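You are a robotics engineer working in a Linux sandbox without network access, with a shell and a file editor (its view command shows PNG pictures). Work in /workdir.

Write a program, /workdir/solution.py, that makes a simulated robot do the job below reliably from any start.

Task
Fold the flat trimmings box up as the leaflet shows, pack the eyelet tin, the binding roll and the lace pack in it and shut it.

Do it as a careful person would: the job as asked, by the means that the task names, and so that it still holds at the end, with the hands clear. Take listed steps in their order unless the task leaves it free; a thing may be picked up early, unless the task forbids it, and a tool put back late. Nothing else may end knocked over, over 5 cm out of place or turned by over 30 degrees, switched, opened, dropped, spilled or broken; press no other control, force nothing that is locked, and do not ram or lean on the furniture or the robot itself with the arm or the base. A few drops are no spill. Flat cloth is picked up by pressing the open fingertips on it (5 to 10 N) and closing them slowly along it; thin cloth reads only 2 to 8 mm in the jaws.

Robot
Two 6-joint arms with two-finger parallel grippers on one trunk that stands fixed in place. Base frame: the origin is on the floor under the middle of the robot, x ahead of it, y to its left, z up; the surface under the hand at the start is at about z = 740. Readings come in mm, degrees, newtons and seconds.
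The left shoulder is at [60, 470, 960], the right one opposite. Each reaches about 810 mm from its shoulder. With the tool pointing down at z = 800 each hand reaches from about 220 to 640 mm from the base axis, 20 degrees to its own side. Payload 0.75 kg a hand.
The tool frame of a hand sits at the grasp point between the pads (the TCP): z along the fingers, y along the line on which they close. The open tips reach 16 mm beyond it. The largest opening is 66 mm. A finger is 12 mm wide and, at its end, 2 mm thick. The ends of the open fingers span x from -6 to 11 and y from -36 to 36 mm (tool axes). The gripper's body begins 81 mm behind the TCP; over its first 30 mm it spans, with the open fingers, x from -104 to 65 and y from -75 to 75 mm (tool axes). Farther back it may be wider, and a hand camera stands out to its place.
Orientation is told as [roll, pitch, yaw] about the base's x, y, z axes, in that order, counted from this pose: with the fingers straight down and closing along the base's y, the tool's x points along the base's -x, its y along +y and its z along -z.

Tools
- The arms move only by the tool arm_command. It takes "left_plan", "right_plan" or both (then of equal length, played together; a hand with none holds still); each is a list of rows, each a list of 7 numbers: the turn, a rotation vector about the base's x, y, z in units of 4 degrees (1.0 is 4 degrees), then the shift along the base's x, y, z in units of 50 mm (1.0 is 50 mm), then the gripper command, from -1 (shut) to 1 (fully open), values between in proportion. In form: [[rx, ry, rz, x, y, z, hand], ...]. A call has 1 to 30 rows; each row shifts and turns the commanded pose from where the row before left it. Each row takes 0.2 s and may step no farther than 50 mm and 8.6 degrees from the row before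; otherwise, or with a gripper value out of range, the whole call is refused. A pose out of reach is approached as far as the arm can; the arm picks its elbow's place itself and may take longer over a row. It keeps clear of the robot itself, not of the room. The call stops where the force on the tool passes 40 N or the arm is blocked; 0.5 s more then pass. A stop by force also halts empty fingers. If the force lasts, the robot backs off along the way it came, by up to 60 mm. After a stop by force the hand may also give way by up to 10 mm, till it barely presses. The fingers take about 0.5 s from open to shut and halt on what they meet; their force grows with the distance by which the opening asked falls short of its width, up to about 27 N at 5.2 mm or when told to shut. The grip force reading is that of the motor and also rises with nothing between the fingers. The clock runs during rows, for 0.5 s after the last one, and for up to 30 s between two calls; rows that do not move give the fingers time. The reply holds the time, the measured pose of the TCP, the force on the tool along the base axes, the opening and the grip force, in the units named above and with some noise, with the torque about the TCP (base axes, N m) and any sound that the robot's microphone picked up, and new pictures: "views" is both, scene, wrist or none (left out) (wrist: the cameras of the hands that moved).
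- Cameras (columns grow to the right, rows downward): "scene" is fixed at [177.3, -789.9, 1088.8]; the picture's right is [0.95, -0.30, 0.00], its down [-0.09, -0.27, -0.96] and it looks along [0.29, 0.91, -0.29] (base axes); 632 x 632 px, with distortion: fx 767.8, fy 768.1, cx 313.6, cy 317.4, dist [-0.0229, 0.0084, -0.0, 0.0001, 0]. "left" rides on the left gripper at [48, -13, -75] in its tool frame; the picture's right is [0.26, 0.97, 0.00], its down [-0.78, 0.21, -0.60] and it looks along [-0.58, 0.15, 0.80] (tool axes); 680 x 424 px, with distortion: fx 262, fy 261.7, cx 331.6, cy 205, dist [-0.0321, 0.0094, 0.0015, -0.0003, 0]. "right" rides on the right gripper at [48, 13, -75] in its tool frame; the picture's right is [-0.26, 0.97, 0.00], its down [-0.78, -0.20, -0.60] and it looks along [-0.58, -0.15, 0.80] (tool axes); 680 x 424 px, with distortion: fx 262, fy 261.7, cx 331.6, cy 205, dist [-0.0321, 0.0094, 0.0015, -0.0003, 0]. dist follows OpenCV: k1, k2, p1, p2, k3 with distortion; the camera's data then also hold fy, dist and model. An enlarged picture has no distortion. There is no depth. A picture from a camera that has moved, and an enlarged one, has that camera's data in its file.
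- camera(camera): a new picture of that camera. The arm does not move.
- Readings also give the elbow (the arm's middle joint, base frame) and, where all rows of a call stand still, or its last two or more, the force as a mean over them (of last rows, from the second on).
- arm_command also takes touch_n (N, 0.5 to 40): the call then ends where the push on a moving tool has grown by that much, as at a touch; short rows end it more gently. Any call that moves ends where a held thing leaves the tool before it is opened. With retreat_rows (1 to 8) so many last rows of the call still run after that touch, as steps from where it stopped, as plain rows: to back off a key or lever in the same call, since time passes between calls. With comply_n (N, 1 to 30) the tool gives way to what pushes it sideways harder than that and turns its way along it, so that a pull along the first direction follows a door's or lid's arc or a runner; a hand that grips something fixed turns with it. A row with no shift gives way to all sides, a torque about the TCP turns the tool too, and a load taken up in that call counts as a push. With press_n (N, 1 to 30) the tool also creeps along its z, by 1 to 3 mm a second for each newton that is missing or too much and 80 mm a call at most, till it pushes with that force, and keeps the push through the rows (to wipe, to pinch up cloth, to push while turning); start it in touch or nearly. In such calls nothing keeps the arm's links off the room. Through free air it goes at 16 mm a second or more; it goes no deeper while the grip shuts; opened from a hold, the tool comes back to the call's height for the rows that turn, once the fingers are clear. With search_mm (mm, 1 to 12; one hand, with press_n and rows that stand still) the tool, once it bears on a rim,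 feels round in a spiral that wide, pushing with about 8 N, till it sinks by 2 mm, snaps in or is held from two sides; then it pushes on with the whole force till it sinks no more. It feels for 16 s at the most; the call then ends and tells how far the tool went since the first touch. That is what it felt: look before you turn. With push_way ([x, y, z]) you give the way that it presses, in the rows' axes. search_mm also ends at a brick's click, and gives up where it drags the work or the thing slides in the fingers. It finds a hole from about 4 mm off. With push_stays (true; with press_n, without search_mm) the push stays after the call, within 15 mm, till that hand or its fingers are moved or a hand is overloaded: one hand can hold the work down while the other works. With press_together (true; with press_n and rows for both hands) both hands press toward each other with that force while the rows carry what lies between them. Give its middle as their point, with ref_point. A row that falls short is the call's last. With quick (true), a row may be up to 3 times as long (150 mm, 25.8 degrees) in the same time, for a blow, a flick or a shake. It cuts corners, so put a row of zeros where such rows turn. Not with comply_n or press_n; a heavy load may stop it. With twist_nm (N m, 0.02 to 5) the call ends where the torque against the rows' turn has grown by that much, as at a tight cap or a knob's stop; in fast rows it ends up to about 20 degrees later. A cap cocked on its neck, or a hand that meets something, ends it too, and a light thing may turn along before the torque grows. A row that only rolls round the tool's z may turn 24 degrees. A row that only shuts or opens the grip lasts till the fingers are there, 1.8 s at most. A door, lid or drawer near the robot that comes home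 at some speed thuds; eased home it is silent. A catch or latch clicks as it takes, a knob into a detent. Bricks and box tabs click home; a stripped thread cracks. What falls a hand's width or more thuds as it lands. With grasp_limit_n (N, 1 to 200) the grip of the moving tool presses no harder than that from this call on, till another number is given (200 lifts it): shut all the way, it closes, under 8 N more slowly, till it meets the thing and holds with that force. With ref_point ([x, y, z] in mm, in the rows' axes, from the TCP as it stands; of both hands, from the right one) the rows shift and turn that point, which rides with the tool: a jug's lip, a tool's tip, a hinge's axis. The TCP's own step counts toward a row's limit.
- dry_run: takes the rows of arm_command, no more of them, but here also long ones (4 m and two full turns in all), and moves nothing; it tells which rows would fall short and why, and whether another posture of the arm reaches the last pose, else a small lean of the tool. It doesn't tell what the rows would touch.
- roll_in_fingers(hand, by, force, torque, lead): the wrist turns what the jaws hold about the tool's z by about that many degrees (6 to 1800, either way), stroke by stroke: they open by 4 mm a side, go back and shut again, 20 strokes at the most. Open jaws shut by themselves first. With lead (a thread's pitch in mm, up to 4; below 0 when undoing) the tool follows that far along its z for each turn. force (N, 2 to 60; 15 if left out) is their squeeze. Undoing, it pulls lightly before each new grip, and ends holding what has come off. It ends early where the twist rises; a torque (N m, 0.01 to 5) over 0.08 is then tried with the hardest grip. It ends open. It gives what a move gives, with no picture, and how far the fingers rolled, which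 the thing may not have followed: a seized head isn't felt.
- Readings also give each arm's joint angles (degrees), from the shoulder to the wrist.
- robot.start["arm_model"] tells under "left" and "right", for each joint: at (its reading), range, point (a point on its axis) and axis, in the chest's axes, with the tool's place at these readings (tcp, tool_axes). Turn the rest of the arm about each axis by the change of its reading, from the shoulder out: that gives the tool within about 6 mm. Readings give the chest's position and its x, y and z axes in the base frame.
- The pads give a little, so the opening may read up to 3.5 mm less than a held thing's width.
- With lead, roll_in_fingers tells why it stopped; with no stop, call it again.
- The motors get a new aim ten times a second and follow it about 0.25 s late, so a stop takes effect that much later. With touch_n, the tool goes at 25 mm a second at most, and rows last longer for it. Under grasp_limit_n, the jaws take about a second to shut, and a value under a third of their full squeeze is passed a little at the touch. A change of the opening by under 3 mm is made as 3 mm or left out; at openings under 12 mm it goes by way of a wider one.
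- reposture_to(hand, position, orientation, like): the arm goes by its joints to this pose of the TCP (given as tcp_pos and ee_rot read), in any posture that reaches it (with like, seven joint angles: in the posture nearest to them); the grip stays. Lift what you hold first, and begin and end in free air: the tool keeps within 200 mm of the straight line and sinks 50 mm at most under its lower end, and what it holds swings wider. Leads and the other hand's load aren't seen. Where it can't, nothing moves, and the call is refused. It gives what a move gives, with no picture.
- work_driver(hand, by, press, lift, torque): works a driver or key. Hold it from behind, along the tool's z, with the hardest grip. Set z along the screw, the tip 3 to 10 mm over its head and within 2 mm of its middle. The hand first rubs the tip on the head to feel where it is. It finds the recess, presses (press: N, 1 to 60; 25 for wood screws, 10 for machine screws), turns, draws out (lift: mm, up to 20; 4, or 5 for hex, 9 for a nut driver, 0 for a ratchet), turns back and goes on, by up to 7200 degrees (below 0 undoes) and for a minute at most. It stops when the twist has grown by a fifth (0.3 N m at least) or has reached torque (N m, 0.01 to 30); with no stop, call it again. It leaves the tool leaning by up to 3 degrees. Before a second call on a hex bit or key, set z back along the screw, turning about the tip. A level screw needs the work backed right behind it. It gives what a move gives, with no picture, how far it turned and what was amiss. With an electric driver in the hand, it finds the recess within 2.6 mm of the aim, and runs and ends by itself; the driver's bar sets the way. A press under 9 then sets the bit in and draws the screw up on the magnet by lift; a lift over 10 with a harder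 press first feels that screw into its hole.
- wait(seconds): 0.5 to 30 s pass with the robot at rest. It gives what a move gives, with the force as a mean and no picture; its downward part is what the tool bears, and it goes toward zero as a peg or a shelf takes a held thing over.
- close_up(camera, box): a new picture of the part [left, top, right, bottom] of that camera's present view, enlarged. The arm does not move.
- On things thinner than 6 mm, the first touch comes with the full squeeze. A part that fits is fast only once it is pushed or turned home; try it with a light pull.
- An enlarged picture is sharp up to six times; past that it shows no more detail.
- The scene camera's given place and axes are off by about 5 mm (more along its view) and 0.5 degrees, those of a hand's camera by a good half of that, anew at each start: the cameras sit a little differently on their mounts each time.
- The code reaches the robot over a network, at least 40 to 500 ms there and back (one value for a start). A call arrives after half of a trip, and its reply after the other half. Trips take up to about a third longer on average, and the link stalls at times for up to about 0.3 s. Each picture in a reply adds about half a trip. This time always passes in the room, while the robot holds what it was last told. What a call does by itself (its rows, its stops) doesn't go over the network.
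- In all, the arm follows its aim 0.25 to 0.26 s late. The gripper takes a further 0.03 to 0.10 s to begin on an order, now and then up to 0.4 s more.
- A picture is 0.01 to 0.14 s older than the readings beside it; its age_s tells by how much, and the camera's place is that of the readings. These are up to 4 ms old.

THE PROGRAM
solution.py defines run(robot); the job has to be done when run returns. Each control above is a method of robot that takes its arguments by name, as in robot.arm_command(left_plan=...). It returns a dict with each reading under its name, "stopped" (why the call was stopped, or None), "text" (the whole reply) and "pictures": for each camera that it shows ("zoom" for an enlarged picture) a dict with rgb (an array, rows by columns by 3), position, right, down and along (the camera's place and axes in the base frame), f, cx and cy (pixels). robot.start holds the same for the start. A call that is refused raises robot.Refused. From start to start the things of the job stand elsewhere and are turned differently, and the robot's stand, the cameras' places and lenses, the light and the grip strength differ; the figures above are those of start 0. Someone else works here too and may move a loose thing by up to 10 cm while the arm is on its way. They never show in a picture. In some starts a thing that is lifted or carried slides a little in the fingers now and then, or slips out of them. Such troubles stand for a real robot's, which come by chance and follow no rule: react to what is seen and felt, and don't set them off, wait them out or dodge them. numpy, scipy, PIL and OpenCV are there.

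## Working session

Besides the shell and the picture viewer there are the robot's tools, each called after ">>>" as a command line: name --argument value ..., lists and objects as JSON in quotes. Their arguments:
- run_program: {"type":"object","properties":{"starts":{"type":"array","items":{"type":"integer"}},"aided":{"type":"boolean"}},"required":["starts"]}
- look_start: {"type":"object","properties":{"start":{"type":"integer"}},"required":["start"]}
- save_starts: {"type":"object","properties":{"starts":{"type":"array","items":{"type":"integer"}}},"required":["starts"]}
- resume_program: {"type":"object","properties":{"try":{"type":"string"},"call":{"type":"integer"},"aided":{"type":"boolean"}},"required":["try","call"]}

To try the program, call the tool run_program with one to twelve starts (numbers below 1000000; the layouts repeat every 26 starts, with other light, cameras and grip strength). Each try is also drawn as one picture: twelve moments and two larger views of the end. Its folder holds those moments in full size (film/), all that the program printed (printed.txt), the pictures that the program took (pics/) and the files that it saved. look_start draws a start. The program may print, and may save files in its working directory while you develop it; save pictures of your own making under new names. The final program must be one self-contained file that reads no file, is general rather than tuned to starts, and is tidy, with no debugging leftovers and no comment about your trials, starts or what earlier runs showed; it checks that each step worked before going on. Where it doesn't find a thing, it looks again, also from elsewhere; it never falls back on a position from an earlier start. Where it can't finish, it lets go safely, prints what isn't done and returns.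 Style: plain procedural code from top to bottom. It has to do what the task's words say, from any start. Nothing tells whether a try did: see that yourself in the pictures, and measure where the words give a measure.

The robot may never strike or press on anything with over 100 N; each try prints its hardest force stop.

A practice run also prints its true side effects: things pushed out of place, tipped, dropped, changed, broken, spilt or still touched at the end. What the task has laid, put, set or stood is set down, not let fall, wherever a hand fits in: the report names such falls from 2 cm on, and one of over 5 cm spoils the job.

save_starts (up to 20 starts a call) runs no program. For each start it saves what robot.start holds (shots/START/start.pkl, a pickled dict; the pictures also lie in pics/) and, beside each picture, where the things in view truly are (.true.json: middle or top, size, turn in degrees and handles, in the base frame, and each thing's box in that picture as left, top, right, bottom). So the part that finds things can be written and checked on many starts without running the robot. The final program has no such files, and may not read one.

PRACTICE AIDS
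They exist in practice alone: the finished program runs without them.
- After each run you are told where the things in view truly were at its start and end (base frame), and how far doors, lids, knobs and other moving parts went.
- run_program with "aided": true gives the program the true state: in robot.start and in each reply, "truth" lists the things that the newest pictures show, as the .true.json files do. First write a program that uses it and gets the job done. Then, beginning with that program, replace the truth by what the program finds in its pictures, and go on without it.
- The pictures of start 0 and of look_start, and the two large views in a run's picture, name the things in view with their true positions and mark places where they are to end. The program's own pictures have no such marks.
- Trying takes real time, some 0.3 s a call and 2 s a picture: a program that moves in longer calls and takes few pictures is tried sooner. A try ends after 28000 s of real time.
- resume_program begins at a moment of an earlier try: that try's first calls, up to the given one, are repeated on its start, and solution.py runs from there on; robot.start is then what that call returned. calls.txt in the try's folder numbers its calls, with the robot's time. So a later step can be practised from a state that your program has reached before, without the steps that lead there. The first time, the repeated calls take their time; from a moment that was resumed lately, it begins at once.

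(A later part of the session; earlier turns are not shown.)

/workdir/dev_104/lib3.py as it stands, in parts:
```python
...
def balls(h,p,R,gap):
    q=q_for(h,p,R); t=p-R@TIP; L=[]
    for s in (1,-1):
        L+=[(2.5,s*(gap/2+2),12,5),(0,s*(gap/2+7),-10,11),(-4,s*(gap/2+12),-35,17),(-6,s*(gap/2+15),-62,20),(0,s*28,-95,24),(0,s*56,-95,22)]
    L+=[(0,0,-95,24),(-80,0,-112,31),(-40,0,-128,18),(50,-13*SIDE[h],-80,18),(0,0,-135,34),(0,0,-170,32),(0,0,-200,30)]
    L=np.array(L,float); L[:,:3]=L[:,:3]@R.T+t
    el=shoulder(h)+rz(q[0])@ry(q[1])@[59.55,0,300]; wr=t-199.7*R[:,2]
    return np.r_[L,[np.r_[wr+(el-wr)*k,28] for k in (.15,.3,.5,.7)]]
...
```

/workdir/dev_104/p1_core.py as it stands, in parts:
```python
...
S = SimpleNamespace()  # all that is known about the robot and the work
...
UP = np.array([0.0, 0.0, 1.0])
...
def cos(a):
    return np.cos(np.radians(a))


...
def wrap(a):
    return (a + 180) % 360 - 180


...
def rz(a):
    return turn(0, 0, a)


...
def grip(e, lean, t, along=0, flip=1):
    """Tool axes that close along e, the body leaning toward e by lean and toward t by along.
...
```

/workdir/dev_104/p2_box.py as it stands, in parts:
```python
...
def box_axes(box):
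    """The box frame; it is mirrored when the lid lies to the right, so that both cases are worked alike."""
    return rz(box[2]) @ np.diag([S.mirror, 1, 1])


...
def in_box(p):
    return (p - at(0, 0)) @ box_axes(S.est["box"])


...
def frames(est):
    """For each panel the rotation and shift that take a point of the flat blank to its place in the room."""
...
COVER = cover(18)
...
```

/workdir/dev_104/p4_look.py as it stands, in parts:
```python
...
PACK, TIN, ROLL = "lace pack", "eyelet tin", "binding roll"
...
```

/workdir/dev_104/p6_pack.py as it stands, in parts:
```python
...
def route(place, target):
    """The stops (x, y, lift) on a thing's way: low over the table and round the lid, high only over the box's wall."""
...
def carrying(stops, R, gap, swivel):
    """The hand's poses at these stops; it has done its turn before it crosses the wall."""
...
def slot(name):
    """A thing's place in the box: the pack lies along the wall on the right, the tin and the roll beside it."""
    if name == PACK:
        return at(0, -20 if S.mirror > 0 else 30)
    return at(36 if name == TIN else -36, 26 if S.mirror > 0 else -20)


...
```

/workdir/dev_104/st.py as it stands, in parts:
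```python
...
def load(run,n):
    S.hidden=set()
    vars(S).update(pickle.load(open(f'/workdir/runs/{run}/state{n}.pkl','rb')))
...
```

```bash
cd /workdir/runs; awk '/== raise the back/{f=1} f' 104_start40/log.txt | cut -c1-170 | head -24; cd ../dev; cat > /tmp/a.py <<'EOF'
exec(open('st.py').read())
load('104_start28',702)
S.things[PACK]=np.array([408.3,-312.8,-148.9])
along,lean,flip,start,end=20,-14,-1,-34.6,59.5
e=rz(start)[:,0]; R=grip(e,lean,np.cross(UP,e),along,flip); gap=48+25*abs(cos(start+148.9))
path=carrying(route(S.things[PACK],slot(PACK)),R,gap,wrap(end-start))
for p,R in path: print(in_box(p), (R.T@box_axes(S.est['box'])).round(2).tolist())
p,R=path[-1]
for dz in (0,12,25):
  B=balls('right',p+dz*UP,R,30)
  for name,(Rm,t) in frames(S.est).items():
    P=COVER[name]@Rm.T+t; d=norm(B[:,None,:3]-P,axis=2)-B[:,3:]-1.5
    if d.min()<12: i=np.unravel_index(d.argmin(),d.shape); print(dz,name,round(d.min(),1),i[0],in_box(B[i[0],:3]),in_box(P[i[1]]))
EOF
python3 /tmp/a.py; grep -E "^(72[0-9]) " ../runs/104_start28/force.txt; sed -n 718,730p ../runs/104_start28/calls.txt | tr '\n' ';'; grep -h "grasp lace pack\|set lace" ../runs/104_start*/log.txt | cut -d' ' -f2- | uniq | head -50
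```

```text
829 == raise the back wall
831 choose (-1 20 1) 3.6
843 see agree 0.76 [421.8 -24.5 29.9] [1.8 0.5 -0.1] l=20 fl=61/55
843 == raise the back wall
845 choose (-1 20 1) 3.6
857 see agree 0.78 [416.6 -23.5 30.3] [1.6 0.5 -0.7] fl=59/54
857 == raise the back wall
859 choose (-1 20 1) 3.9
871 see agree 0.80 [412.4 -20.8 31.1] [2.4 0.2 0.1] fl=54
871 == raise the back wall
873 choose (-1 20 1) 4.3
885 see agree 0.78 [408.1 -18.4 31.7] [2.1 0.6 -0.3]
885 == raise the back wall
887 choose (-1 10 1) 4.0
899 doubts (near wing)
899 see agree 0.79 [403.4 -14.2 32.3] [2.4 0.8 0.3] bw=13 fbe=84
899 GAVE UP could not raise the back wall
[165.4 300.2  13. ] [[-0.15, 0.93, 0.33], [-0.97, -0.07, -0.24], [0.2, 0.36, -0.91]]
[165.4 300.2  41. ] [[-0.15, 0.93, 0.33], [-0.97, -0.07, -0.24], [0.2, 0.36, -0.91]]
[184.1 259.1  41. ] [[0.1, 0.94, 0.33], [-0.95, 0.19, -0.24], [0.29, 0.29, -0.91]]
[183.8 130.   41. ] [[0.72, 0.61, 0.33], [-0.57, 0.79, -0.24], [0.41, 0.01, -0.91]]
[147.   30.7  41. ] [[0.94, 0.08, 0.33], [-0.0, 0.97, -0.24], [0.34, -0.23, -0.91]]
[147.   30.7  67. ] [[0.94, 0.08, 0.33], [-0.0, 0.97, -0.24], [0.34, -0.23, -0.91]]
[-1.  30.7 67. ] [[0.94, 0.08, 0.33], [-0.0, 0.97, -0.24], [0.34, -0.23, -0.91]]
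[-1.  30.7 15.9] [[0.94, 0.08, 0.33], [-0.0, 0.97, -0.24], [0.34, -0.23, -0.91]]
0 floor 9.7 0 [-2.4 48.1 15.5] [-10.5  48.    1.5]
0 near back ear 8.8 2 [-24.6  67.9  53.7] [-43.6  69.5  34.1]
720 right 16.0 16.0 -5.0 22.0 24.0 -4.0 33 61
721 right -2.0 -3.0 -5.0 6.0 6.0 -7.0 11 60
722 right -0.0 -2.0 -3.0 -1.0 -3.0 -2.0 32 66
723 right -1.0 1.0 8.0 0.0 0.0 8.0 8 67
724 right -2.0 -1.0 13.0 0.0 0.0 8.0 8 67
725 right -4.0 -7.0 17.0 -0.0 0.0 8.0 8 67
726 right -2.0 -4.0 22.0 -1.0 -1.0 8.0 8 67
727 right 3.0 4.0 23.0 -1.0 -2.0 9.0 9 67
728 right -3.0 -5.0 1.0 0.0 0.0 -8.0 9 67
729 left 3.0 -1.0 -6.0 1.0 -1.0 -7.0 8 94
718 1344.5 s arm_command;719 1349.7 s arm_command;720 1350.5 s arm_command;721 1351.4 s arm_command;722 1354.0 s arm_command;723 1356.5 s arm_command;724 1357.4 s arm_command;725 1358.4 s arm_command;726 1359.4 s arm_command;727 1360.3 s arm_command;728 1361.2 s arm_command;729 1363.8 s arm_command;730 1364.6 s arm_command;grasp lace pack (0 0 -1 -62.1 90) 3.8
set lace pack 26.9 [-0.5 -1. -1.1]
grasp lace pack (20 -14 -1 -99.8 58.9) 3.2
set lace pack 27.6 [0.1 -0.6 -1.9]
grasp lace pack (20 -14 -1 -30.9 59.5) 3.1
grasp lace pack (20 -14 -1 -34.6 59.5) 3.0
set lace pack 28.6 [5.4 5.6 12.1]
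grasp lace pack (10 0 1 61.2 60.3) 3.9
grasp lace pack (10 0 1 60.2 60.3) 3.8
grasp lace pack (10 0 1 60.3 60.3) 3.8
grasp lace pack (10 0 1 61.9 60.3) 3.8
grasp lace pack (10 0 1 59.8 60.3) 3.8
grasp lace pack (10 0 1 60.6 60.3) 3.8
grasp lace pack (10 0 1 60.8 60.3) 3.8
grasp lace pack (10 0 1 61.3 60.4) 3.9
grasp lace pack (10 0 1 61.2 60.4) 3.8
grasp lace pack (10 0 1 60.7 60.4) 3.9
grasp lace pack (10 0 1 61.4 60.4) 3.8
grasp lace pack (10 0 1 60.7 60.4) 3.9
grasp lace pack (10 0 1 60.9 60.4) 3.9
grasp lace pack (10 0 1 61.2 60.4) 3.9
grasp lace pack (10 -14 -1 -60.9 59.4) 2.2
grasp lace pack (20 -14 -1 -109.8 59.4) 2.6
set lace pack 27.2 [0.4 -0.2 -1.2]
grasp lace pack (0 0 1 -43.9 90) 11.4
grasp lace pack (0 0 1 -43.4 90) 11.4
grasp lace pack (0 0 1 -44.9 90) 6.8
set lace pack 26.8 [0.3 0.6 -0.7]
grasp lace pack (20 -14 -1 -101.5 59.0) 3.4
set lace pack 28.2 [-0.1 -0.1 -0.3]
grasp lace pack (20 -14 1 -231.1 59.3) 2.9
set lace pack 28.8 [1. 0.5 1.2]
grasp lace pack (10 0 1 88.5 121.1) 5.2
set lace pack 27.1 [0.5 -0.5 -0.8]
grasp lace pack (20 -14 -1 266.9 59.4) 3.4
set lace pack 27.9 [1. 1.5 0.3]
grasp lace pack (20 -14 1 53.8 59.0) 3.2
set lace pack 28.5 [0.3 0.5 -0.3]
grasp lace pack (20 -14 1 10.3 59.7) 2.9
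set lace pack 27.4 [0.6 0.1 -1.5]
grasp lace pack (0 0 1 145.8 90) 14.7
set lace pack 26.9 [1.4 -0.1 -0.3]
grasp lace pack (10 0 1 89.7 120.9) 5.6
set lace pack 26.9 [0.1 0.5 -1.1]
```

```bash
cd /workdir/dev; ls; wc -l p*.py; cat build.sh; cat p1_core.py
```

```text
allsteps.py
build.sh
c1.py
c2.py
c3.py
e1.py
e10.py
e11.py
e12.py
e13.py
e14.py
e15.py
e16.py
e17.py
e18.py
e19.py
e2.py
e20.py
e21.py
e22.py
e23.py
e24.py
e25.py
e26.py
e27.py
e28.py
e29.py
e3.py
e30.py
e31.py
e32.py
e33.py
e34.py
e35.py
e36.py
e37.py
e38.py
e39.py
e4.py
e40.py
e41.py
e42.py
e43.py
e44.py
e45.py
e46.py
e47.py
e48.py
e49.py
e5.py
e50.py
e51.py
e52.py
e53.py
e54.py
e55.py
e6.py
e7.py
e8.py
e9.py
fake.py
fit0.py
kin0.py
lg.sh
lib0.py
lib1.py
lib2.py
lib3.py
lib4.py
lib5.py
lv.py
mont.py
off.py
p1_core.py
p2_box.py
p3_vision.py
p4_look.py
p5_fold.py
p6_pack.py
p7_run.py
p9_dev.py
ped.py
scan.py
scan2.py
scan3.py
st.py
steps.py
t1.py
t10.py
t11.py
t12.py
t13.py
t14.py
t15.py
t16.py
t17.py
t18.py
t2.py
t3.py
t4.py
t5.py
t6.py
t7.py
t8.py
t9.py
top.py
vis0.py
x1.py
x2.py
x3.py
  356 p1_core.py
  204 p2_box.py
  338 p3_vision.py
  161 p4_look.py
  524 p5_fold.py
  182 p6_pack.py
  201 p7_run.py
   74 p9_dev.py
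   12 ped.py
 2052 total
#!/bin/bash
# usage: build.sh [final] | build.sh 'python lines appended'
cd /workdir/dev
if [ "$1" = final ]; then
  for f in p1_core p2_box p3_vision p4_look p5_fold p6_pack p7_run; do grep -v '#dev$' $f.py; printf '\n\n'; done | python3 -c "import sys,re; s=sys.stdin.read(); print(re.sub(r'\n{4,}','\n\n\n',s).rstrip())" > ../solution.py
else
  for f in p1_core p2_box p3_vision p4_look p5_fold p6_pack p7_run p9_dev; do cat $f.py; printf '\n\n'; done > ../solution.py
  printf '%s\n' "$@" >> ../solution.py
fi
python3 -m py_compile ../solution.py && rm -rf ../__pycache__; wc -l ../solution.py
"""Folds the flat trimmings box, packs the tin, the roll and the lace pack in it and shuts it.

Lengths are in mm, angles in degrees, forces in N. The box frame has its origin on the table under the
middle of the floor panel, u across the box (away from the robot), v toward the lid and z up.
"""
import pickle, time, traceback  #dev
import contextlib
from types import SimpleNamespace

import cv2
import numpy as np
from numpy.linalg import norm
from scipy import ndimage
from scipy.spatial.transform import Rotation

S = SimpleNamespace()  # all that is known about the robot and the work


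class Trouble(Exception):
    """A step can't go on as planned."""


# ---------------------------------------------------------------- geometry

UP = np.array([0.0, 0.0, 1.0])
ZERO = np.zeros(3)


def sin(a):
    return np.sin(np.radians(a))


def cos(a):
    return np.cos(np.radians(a))


def unit(v):
    return np.asarray(v, float) / norm(v)


def azimuth(d):
    return np.degrees(np.arctan2(d[1], d[0]))


def wrap(a):
    return (a + 180) % 360 - 180


def turn(x, y, z):
    """Rotation matrix of a rotation vector."""
    return cv2.Rodrigues(np.radians([x, y, z]))[0]


def turn_between(A, B):
    """Rotation vector that takes orientation A to B."""
    return np.degrees(cv2.Rodrigues(B @ A.T)[0][:, 0])


def rx(a):
    return turn(a, 0, 0)


def ry(a):
    return turn(0, a, 0)


def rz(a):
    return turn(0, 0, a)


def swing(e, a):
    """The level direction e raised by the angle a."""
    return cos(a) * e + sin(a) * UP


def keyframe(table, k):
    """Row k of a table, interpolated between whole numbers."""
    return [np.interp(k, range(len(table)), column) for column in zip(*table)]


# ---------------------------------------------------------------- the arms

HANDS = ("left", "right")
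SIDE = {"left": 1, "right": -1}
OTHER = {"left": "right", "right": "left"}
DOWNWARD = np.diag([-1.0, 1.0, -1.0])  # tool axes at orientation [0, 0, 0]
FLANGE = np.array([[0, 0, 1.0], [0, 1, 0], [-1, 0, 0]])
TIP = np.array([2.5, 0, 16])  # between the fingertips, in the tool frame
UPPER_ARM = np.array([59.55, 0, 300])
FOREARM, WRIST = 300.0, 199.7
LOWEST = np.array([-170, -100, 0, -175, 8, -174.0])
HIGHEST = np.array([170, 69, 175, 175, 125, 174.0])
SERVO = np.radians([55, 250, 250, 40, 90, 40.0])  # joint stiffness, N m a degree


def shoulder(h):
    return np.array([60, 470 * SIDE[h], 960.0])


def forward(h, q):
    """TCP and tool axes at the joint angles q."""
    base = rz(q[0])
    fore = base @ ry(q[1] + q[2] - 90)
    R = fore @ rx(q[3]) @ ry(q[4]) @ rx(q[5]) @ FLANGE
    return shoulder(h) + base @ ry(q[1]) @ UPPER_ARM + FOREARM * fore[:, 0] + WRIST * R[:, 2], R


def inverse(h, tcp, R):
    """Joint angles of a TCP pose; out of reach, the shoulder joint comes out past its end."""
    w = tcp - WRIST * R[:, 2] - shoulder(h)
    upper, d = norm(UPPER_ARM), min(norm(w), 605)
    rise = np.degrees(np.arcsin(w[2] / norm(w)))
    at_shoulder = np.degrees(np.arccos((upper**2 + d**2 - FOREARM**2) / (2 * upper * d)))
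    at_wrist = np.degrees(np.arccos((FOREARM**2 + d**2 - upper**2) / (2 * FOREARM * d)))
    q2 = azimuth(UPPER_ARM[::2]) - rise - at_shoulder
    M = (rz(azimuth(w)) @ ry(at_wrist - rise)).T @ R @ FLANGE.T
    return np.array([azimuth(w), q2 + (norm(w) - d) * 9, at_wrist - rise + 90 - q2, azimuth([-M[2, 0], M[1, 0]]),
                     np.degrees(np.arccos(np.clip(M[0, 0], -1, 1))), azimuth([M[0, 2], M[0, 1]])])


def read_joints(h):
    R = Rotation.from_euler("xyz", S.reply[h + "_ee_rot"], degrees=True).as_matrix() @ DOWNWARD
    return inverse(h, np.array(S.reply[h + "_tcp_pos"]), R)


def opening(h):
    return S.reply[h + "_finger_gap"]


def tip_at(h, q):
    """True place of the fingertips and the tool axes when the joints read q."""
    tcp, R = forward(h, q + S.est[h + " joints"])
    return tcp + R @ TIP, R


def joints_for(h, p, R):
    """What the joints read when the fingertips truly are at p."""
    return inverse(h, p - R @ TIP, R) - S.est[h + " joints"]


def pose(h):
    return tip_at(h, read_joints(h))


def finger(h, e):
    """Inner edge of the fingertip on the side of e."""
    p, R = pose(h)
    return p + R[:, 1] * np.sign(R[:, 1] @ e) * opening(h) / 2


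def between(c, R, e, gap):
    """Where the middle of the tips is when the fingertip on the side of e is at c."""
    return c - R[:, 1] * np.sign(R[:, 1] @ e) * gap / 2


def statics(h, q):
    """Lever arms of a force at the tip, and how far weight and friction leave each joint off its command."""
    base = rz(q[0])
    fore = base @ ry(q[1] + q[2] - 90)
    tcp, R = forward(h, q)
    top = shoulder(h)
    elbow = top + base @ ry(q[1]) @ UPPER_ARM
    wrist = elbow + FOREARM * fore[:, 0]
    axes = np.array([UP, base[:, 1], base[:, 1], fore[:, 0], (fore @ rx(q[3]))[:, 1], R[:, 2]])
    points = np.array([top + base @ ry(q[1]) @ [20, 0, 210], elbow + 170 * fore[:, 0],
                       wrist + R @ [-10, 0, 80], tcp + R @ TIP])
    levers = np.cross(axes, points[:, None] - np.array([top, top, elbow, wrist, wrist, wrist])) / 1000
    weight = -9.81 * (levers[:3, :, 2] * [[0, 0.8, 0, 0, 0, 0], [0, 0.6, 0.6, 0, 0, 0], [1] * 6]).sum(0)
    sag = weight * [0, 0.125, 0.125, 0.6, 0.45, 1.0]
    return levers[3], sag, np.array([0.1, 0.15 + 0.083 * abs(weight[1]), 0.43, 0.17, 0.2, 0.15])


def softness(h):
    """How far the tip gives for each newton, as a matrix."""
    levers = statics(h, read_joints(h))[0]
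    return 1000 * levers.T @ np.diag(np.radians(1 / SERVO)) @ levers


def grip(e, lean, t, along=0, flip=1):
    """Tool axes that close along e, the body leaning toward e by lean and toward t by along.

    The camera is on the side of t unless flip is -1."""
    z = -(cos(along) * swing(e, 90 - lean) + sin(along) * t)
    y = swing(e, -lean)
    y = y * np.sign(np.cross(y, z) @ t) * flip
    return np.array([np.cross(y, z), y, z]).T


def reaching(h, p, roll=0):
    """Tool axes that point down at p, leaning toward the shoulder as far as the reach asks for."""
    d = p - shoulder(h)
    return rz(azimuth(d)) @ ry(-np.clip((norm(d[:2]) - 430) / 6.5, 0, 45)) @ rz(roll) @ DOWNWARD


def corner_rise(R):
    """How far the lowest corner of a shut fingertip lies under the middle of its end."""
    return 6 * abs(R[2, 0]) + 2 * abs(R[2, 1])


# ---------------------------------------------------------------- moving

def call(name, **arguments):
    S.calls += 1  #dev
    try:
        reply = getattr(S.robot, name)(**arguments)
    except S.robot.Refused as refusal:
        S.calls -= 1  #dev
        raise Trouble(f"{name} was refused: {refusal}")
    if "left_tcp_pos" in reply:
        S.reply = reply
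    S.clicks += sum(line.count("click") for line in reply["text"].split("\n") if "heard" in line)
    took(reply)  #dev
    return reply


def command_joints(h, q):
    """Brings the hand to a commanded pose that is known exactly."""
    tcp, R = forward(h, q)
    tcp, angles = np.round(tcp), np.round(Rotation.from_matrix(R @ DOWNWARD).as_euler("xyz", degrees=True))
    S.command[h] = inverse(h, tcp, Rotation.from_euler("xyz", angles, degrees=True).as_matrix() @ DOWNWARD)
    as_read = S.command[h] * [-SIDE[h], 1, 1, -SIDE[h], 1, -SIDE[h]]  # the left arm counts its turning joints the other way
    call("reposture_to", hand=h, position=list(tcp), orientation=list(angles), like=list(np.insert(as_read, 2, 0)))
    S.goal[h], S.bias[h] = [*pose(h), ZERO], np.zeros(6)
    S.lost.discard(h)


def go(paths, step=25, swivel=6, **options):
    """Moves hands together along paths of (tip, axes, opening, force); what is left out or None stays.

    The joints are soft, so each command lies beyond its aim by their sag, friction and load."""
    rows, q, lag = {h: [] for h in paths}, {}, {}
    for h in paths:
        q[h] = read_joints(h)
        levers, sag, play = statics(h, q[h])
        lag[h] = np.clip((S.command[h] - S.bias[h] + sag - q[h] - levers @ S.goal[h][2] / SERVO) / play, -1, 1)
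    command, goal, gap = dict(S.command), dict(S.goal), dict(S.gap)
    for points in zip(*paths.values()):
        start = dict(goal)
        for h, point in zip(paths, points):
            given = (*point, None, None, None, None)
            p, R, gap[h], force = [old if new is None else new for old, new in zip((*goal[h][:2], gap[h], goal[h][2]), given)]
            goal[h] = [p, R, force]
        turns = {h: turn_between(start[h][1], goal[h][1]) for h in paths}
        count = max(1, *[int(np.ceil(max(norm(goal[h][0] - start[h][0]) / step, norm(turns[h]) / swivel,
                                         norm(goal[h][2] - start[h][2]) / 6))) for h in paths])
        for k in range(1, count + 1):
            shift = {}
            for h in paths:
                (p0, R0, f0), (p1, _, f1), t = start[h], goal[h], k / count
                aim, force = joints_for(h, p0 + (p1 - p0) * t, turn(*turns[h] * t) @ R0), f0 + (f1 - f0) * t
                if force[2] < -3.5:
                    before = joints_for(h, p0 + (p1 - p0) * (k - 1) / count, turn(*turns[h] * (k - 1) / count) @ R0)
                    lag[h] = np.clip((aim - before) / 0.12, -1, 1)
                else:
                    lag[h] = np.clip(lag[h] + (aim - q[h]) / 0.12, -1, 1)
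                levers, sag, play = statics(h, aim)
                new = aim - sag + play * lag[h] + levers @ force / SERVO + S.bias[h]
                foresee(h, aim, lag[h], force)  #dev
                if (new < LOWEST).any() or (new > HIGHEST).any() or abs(new - command[h]).max() > 90:
                    note("unreachable", new, command[h], [f.name for f in traceback.extract_stack()[-5:-1]])  #dev
                    raise Trouble(f"the {h} hand can't reach that")
                (a, Ra), (b, Rb) = forward(h, command[h]), forward(h, new)
                shift[h] = np.r_[turn_between(Ra, Rb) / 4, (b - a) / 50]
                q[h], command[h] = aim, new
            parts = max(int(max(norm(d[:3]) / 2.1, norm(d[3:]) / 0.98)) + 1 for d in shift.values())
            for h in paths:
                rows[h] += [[*map(float, shift[h] / parts), float(np.clip(gap[h] / 33 - 1, -1, 1))]] * parts
    S.command, S.goal, S.gap = command, goal, gap
    for i in range(0, len(rows[h]), 30):
        reply = call("arm_command", views="none", **{h + "_plan": rows[h][i:i + 30] for h in paths}, **options)
        short = [f"{key}: {reply[key]}" for key in reply if "out of reach" in key]
        if reply["stopped"] or short:
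            for h in HANDS if reply["stopped"] else paths:
                q = read_joints(h)
                S.command[h], S.goal[h], S.bias[h] = q - statics(h, q)[1], [*pose(h), ZERO], np.zeros(6)
                S.lost.add(h)
            note("STOP", reply["stopped"], short)  #dev
            if S.held or "held thing" not in (reply["stopped"] or ""):
                raise Trouble(reply["stopped"] or short[0])
            go({h: [(*goal[h][:2], None, goal[h][2])] for h in HANDS}, step, swivel, **options)  # card has only slid off a finger
            break
    save()  #dev


def move(h, *path, **options):
    go({h: path}, **options)


def pushing(force):
    """A point of a path that changes only the force."""
    return None, None, None, force


def fingers(gap):
    """A point of a path that changes only the opening."""
    return None, None, gap


STAY = ()


def correct(h):
    """Takes most of the hand's present miss into its next commands."""
    S.bias[h] = S.bias[h] + 0.6 * (joints_for(h, *S.goal[h][:2]) - read_joints(h))


def settle(h, rounds=2):
    for _ in range(rounds):
        if norm(S.goal[h][0] - pose(h)[0]) < 1.2:
            break
        correct(h)
        move(h, STAY)


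def glide(h, p):
    """Creeps to p through free air, correcting the miss on the way."""
    start = S.goal[h][0]
    count = int(norm(p - start) / 6) + 1
    for k in range(1, count + 1):
        correct(h)
        move(h, (start + (p - start) * k / count,), step=3)


def follow(h, path, most=6):
    """Leads the tip along a path of (tip, axes, opening, force), pushing harder where it lags in the given plane."""
    extra, plane = ZERO, np.array([way(0, 1), UP])
    for p, R, gap, force in path:
        move(h, (p, R, gap, force + extra), step=5, swivel=4)
        extra = extra + 0.7 * plane.T @ np.linalg.solve(plane @ softness(h) @ plane.T, plane @ (p - pose(h)[0]))
        extra = extra * min(1, most / norm(extra))
        trace(h, extra)  #dev


def crank(h, place, angles, push=1.0, growth=0.02, most=9):
    """Swings a panel through the angles; place(angle) gives the tip, the tool axes and the way of pushing."""
    last = angles[0]
    for angle in angles:
        p, R, n = place(angle)
        push, last = push + growth * (angle - last), angle
        for _ in range(3):
            move(h, (p, R, None, push * n), step=5)
            miss = p - pose(h)[0]
            lag = miss @ n
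            if norm(miss - lag * n) > 22:
                raise Trouble("the finger has been pushed aside")
            push = np.clip(push + 0.7 * lag / (n @ softness(h) @ n), 0, most)
            trace(h, angle, push)  #dev
            if lag < 7:
                break
        else:
            if angle < angles[-1] - 30:
                raise Trouble("the panel doesn't give way")
            break
    return push
```

```bash
cd /workdir/dev; cat p2_box.py
```

```text
# ---------------------------------------------------------------- the box

TABLE = 740.0
CARD = 2.9
NEAR, FAR = -1, 1
WHICH = {NEAR: "near ", FAR: "far "}


def cut_blank():
    """Each panel's parent, the middle of its hinge, its outward direction and its outline on the flat blank."""
    def both(*half):
        return [*half, *[(-u, v) for u, v in reversed(half)]]

    panels = {
        "floor": (None, (0, 0), (0, 1), both((91.5, -69), (91.5, 69))),
        "front wall": ("floor", (0, -69), (0, -1), both((91.7, -112.1), (91.7, -69))),
        "wall top": ("front wall", (0, -112.1), (0, -1), both((88.3, -118.8), (88.5, -112.1))),
        "inner wall": ("wall top", (0, -118.8), (0, -1), both((85.3, -160), (88, -118.8))),
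        "back wall": ("floor", (0, 69), (0, 1), both((91.7, 69), (91.7, 112.1))),
        "lid": ("back wall", (0, 112.1), (0, 1), both((87, 112.1), (87, 240.2))),
        "flap": ("lid", (0, 240.2), (0, 1), both((81.8, 240.2), (70.2, 274.8))),
    }
    for s, which in WHICH.items():
        for name, parent, hinge, out, outline in (
            ("side", which + "side", (91.5, 0), (1, 0), [(91.5, -65.7), (134.7, -65.7), (134.7, 65.7), (91.5, 65.7)]),
            ("back ear", which + "side", (113, 65.7), (0, 1),
             [(95, 65.7), (132.6, 65.7), (132.6, 95.6), (122.6, 114.8), (95, 114.8)]),
            ("front ear", which + "side", (113, -65.7), (0, -1),
             [(94.8, -122), (122.5, -122), (132.5, -103.2), (132.5, -65.7), (94.8, -65.7)]),
            ("wing", "lid", (87, 180), (1, 0),
             [(87, 118), (95.3, 119.1), (106.1, 129.5), (115.9, 143.5), (122.2, 158.4), (122.2, 219.4), (87, 232.7)]),
        ):
            mirrored = [(s * u, v) for u, v in outline][::s]
            panels[which + name] = ("floor" if name == "side" else parent, (s * hinge[0], hinge[1]), (s * out[0], out[1]), mirrored)
    return {name: SimpleNamespace(parent=parent, hinge=np.array([*hinge, CARD / 2]), out=np.array([*out, 0.0]),
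                                  outline=np.array(outline, float),
                                  width=((np.array(outline) - hinge) @ out).max())
            for name, (parent, hinge, out, outline) in panels.items()}


PANELS = cut_blank()
FOLDS = [name for name in PANELS if name != "floor"]


def box_axes(box):
    """The box frame; it is mirrored when the lid lies to the right, so that both cases are worked alike."""
    return rz(box[2]) @ np.diag([S.mirror, 1, 1])


def way(u, v, z=0):
    return box_axes(S.est["box"]) @ [u, v, z]


def at(u, v, z=0):
    return np.array([*S.est["box"][:2], TABLE]) + way(u, v, z)


def in_box(p):
    return (p - at(0, 0)) @ box_axes(S.est["box"])


def angle(name):
    return S.est[name][0]


def frames(est):
    """For each panel the rotation and shift that take a point of the flat blank to its place in the room."""
    placed = {"floor": (box_axes(est["box"]), np.array([*est["box"][:2], TABLE]))}
    for name in FOLDS:
        panel = PANELS[name]
        (R, t), fold = placed[panel.parent], turn(*est[name][0] * np.array([panel.out[1], -panel.out[0], 0]))
        placed[name] = R @ fold, t + R @ (panel.hinge - fold @ panel.hinge)
    return placed


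def cover(step):
    """Points spread over the faces and rims of each panel."""
    points = {}
    for name, panel in PANELS.items():
        outline = panel.outline.astype(np.float32)
        low, high = outline.min(0), outline.max(0)
        grid = [(u, v) for u in np.arange(low[0] + step / 2, high[0], step) for v in np.arange(low[1] + step / 2, high[1], step)
                if cv2.pointPolygonTest(outline, (float(u), float(v)), False) > 0]
        for a, b in zip(outline, np.roll(outline, -1, 0)):
            grid += list(np.linspace(a, b, int(norm(b - a) / step) + 2)[:-1])
        points[name] = np.c_[grid, np.full(len(grid), CARD / 2)]
    return points


COVER = cover(18)


def box_points():
    return np.concatenate([COVER[name] @ R.T + t for name, (R, t) in frames(S.est).items()])


# ---------------------------------------------------------------- keeping clear

TRUNK = 183, 836  # x of its front and z of its top
FINGER_BALLS = np.array([(2.5, 2, 12, 5), (0, 7, -10, 11), (-4, 12, -35, 17), (-6, 15, -62, 20)])
BODY_BALLS = np.array([(0, y, -95, 23) for y in (-56, -28, 0, 28, 56)] + [
    (-80, 0, -112, 31), (-40, 0, -128, 18), (0, 0, -135, 34), (0, 0, -170, 32), (0, 0, -200, 30)])


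def balls(h, p, R, gap):
    """Spheres (x, y, z, radius) that hold the hand and forearm; the first eight are the fingers."""
    opened = FINGER_BALLS + [0, gap / 2, 0, 0]
    hand = np.r_[opened, opened * [1, -1, 1, 1], BODY_BALLS, [(50, -13 * SIDE[h], -80, 20)]]
    hand[:, :3] = (hand[:, :3] - TIP) @ R.T + p
    q = joints_for(h, p, R)
    elbow, wrist = shoulder(h) + rz(q[0]) @ ry(min(q[1], 90)) @ UPPER_ARM, hand[-2, :3]
    return np.r_[hand, [np.r_[wrist + (elbow - wrist) * t, 28] for t in (0.15, 0.3, 0.5, 0.7)]]


def apart(A, B):
    """Least distance between spheres A and the spheres or points B."""
    return (norm(A[:, None, :3] - B[:, :3], axis=2) - A[:, 3:] - (B[:, 3] if B.shape[1] > 3 else 0)).min()


NOBODY = np.zeros((1, 4))


def other_balls(h):
    return balls(OTHER[h], *S.goal[OTHER[h]][:2], S.gap[OTHER[h]])


def room(h, p, R, gap=0, other=None):
    """How comfortably a pose lies within the joints' ranges and clear of the other hand, the table and the trunk.

    The elbow is to stay well bent: on a stretched arm the joints' friction reads as a force that stops the hand."""
    q, mine = joints_for(h, p, R), balls(h, p, R, gap)
    if other is None and OTHER[h] not in S.idle:
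        other = other_balls(h)
    x, _, z = (mine[8:, :3] - mine[8:, 3:]).T
    return min(65 - q[1], (q[2] - 48) / 4, q[4] - 17, 120 - q[4], 166 - abs(q[5]), 166 - abs(q[3]), z.min() - TABLE - 20,
               np.maximum(x - TRUNK[0], z - TRUNK[1]).min(), 99 if other is None else (apart(mine, other) - 8) / 2)


def room_along(h, poses, other=None):
    """The least room at a row of poses, between which the wrist must not have to unwind."""
    rolls = [joints_for(h, *pose[:2])[5] for pose in poses]
    return min(150 - abs(np.diff(rolls)).max(), *[room(h, *pose, other=other) for pose in poses])


def choose(options, score, enough=4, purpose=None):
    """The first of the options that scores enough, or else the best; a way already tried for the purpose counts less."""
    best, tried = None, S.tried.setdefault(purpose, []) if purpose else []
    for option in options:
        value = min(score(*option), enough) - 1.5 * tried.count(option[0])
        if best is None or value > best[0]:
            best = value, option
        if value >= enough:
            break
    note("choose", best[1], round(best[0], 1)) if best[0] < enough else None  #dev
    tried.append(best[1][0])
    return best[1]


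def home(h):
    return np.array([380, 330 * SIDE[h], 950.0])


def travel(h, p, R, gap=None, height=830):
    """Goes up, over by the joints and down to p, clear of the other hand and the box."""
    def raised(p, R, z):
        p = np.r_[p[:2], max(p[2], z)]
        while (q := joints_for(h, p, R))[1] > 64 or q[2] < 58:
            p = p + 6 * unit(shoulder(h) - p + R[:, 2] * WRIST)
        return p

    S.idle.discard(h)
    if OTHER[h] in S.idle and min(apart(balls(h, x, R, 66), other_balls(h)) for x in (p, raised(p, R, height))) < 60:
        travel(OTHER[h], home(OTHER[h]), reaching(OTHER[h], home(OTHER[h])), height=930)
        S.idle.add(OTHER[h])
    if h in S.lost:
        p0, R0 = pose(h)
        move(h, (raised(p0, R0, height), R0, None, ZERO), step=15)
        command_joints(h, joints_for(h, S.goal[h][0] + 10 * UP, R0))
    p0, R0, _ = S.goal[h]
    S.bias[h] = np.zeros(6)
    gap = S.gap[h] if gap is None else gap
    other, box, best = other_balls(h), box_points(), None
    at_home = joints_for(h, home(h), DOWNWARD)
    for back, lift in [(0, 0), (0.1, 0), (0, 40), (0.2, 0), (0.2, 50), (0.4, 0), (0, 90), (0.4, 90), (0.7, 0), (0.7, 110), (1, 110)]:
        ends = [joints_for(h, raised(x, X, height + lift), X) for x, X in ((p0, R0), (p, R))]
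        stops = [ends[0], *[q + back * (at_home - q) * [1, 1, 1, 0, 0, 0] for q in ends], ends[1]]
        path = [tip_at(h, ends[0])]
        for a, b in zip(stops, stops[1:]):
            path += [tip_at(h, q) for q in np.linspace(a, b, int(np.ceil(abs(b - a).max() / 10)) + 1)[1:]]
        spheres = [balls(h, *x, max(gap, S.gap[h])) for x in path]
        free = [apart(x, other) for x in spheres]
        score = min(min(free) - min(25, free[0] - 2, free[-1] - 2), min(apart(x, box) for x in spheres) - 15,
                    min(x[0][2] for x in path) - height + 15)
        if best is None or score > best[0]:
            best = score, path, min(free)
        if score >= 0:
            break
    score, path, free = best
    note("travel", h, round(score), round(free)) if score < 0 else None  #dev
    if min(free, apart(balls(h, p, R, gap), other)) < 0:
        raise Trouble("the hands would meet")
    move(h, (*path[0], None, ZERO), *[(*x, gap) for x in path[1:]], (p, R, gap), STAY, STAY, step=35, swivel=8)
```

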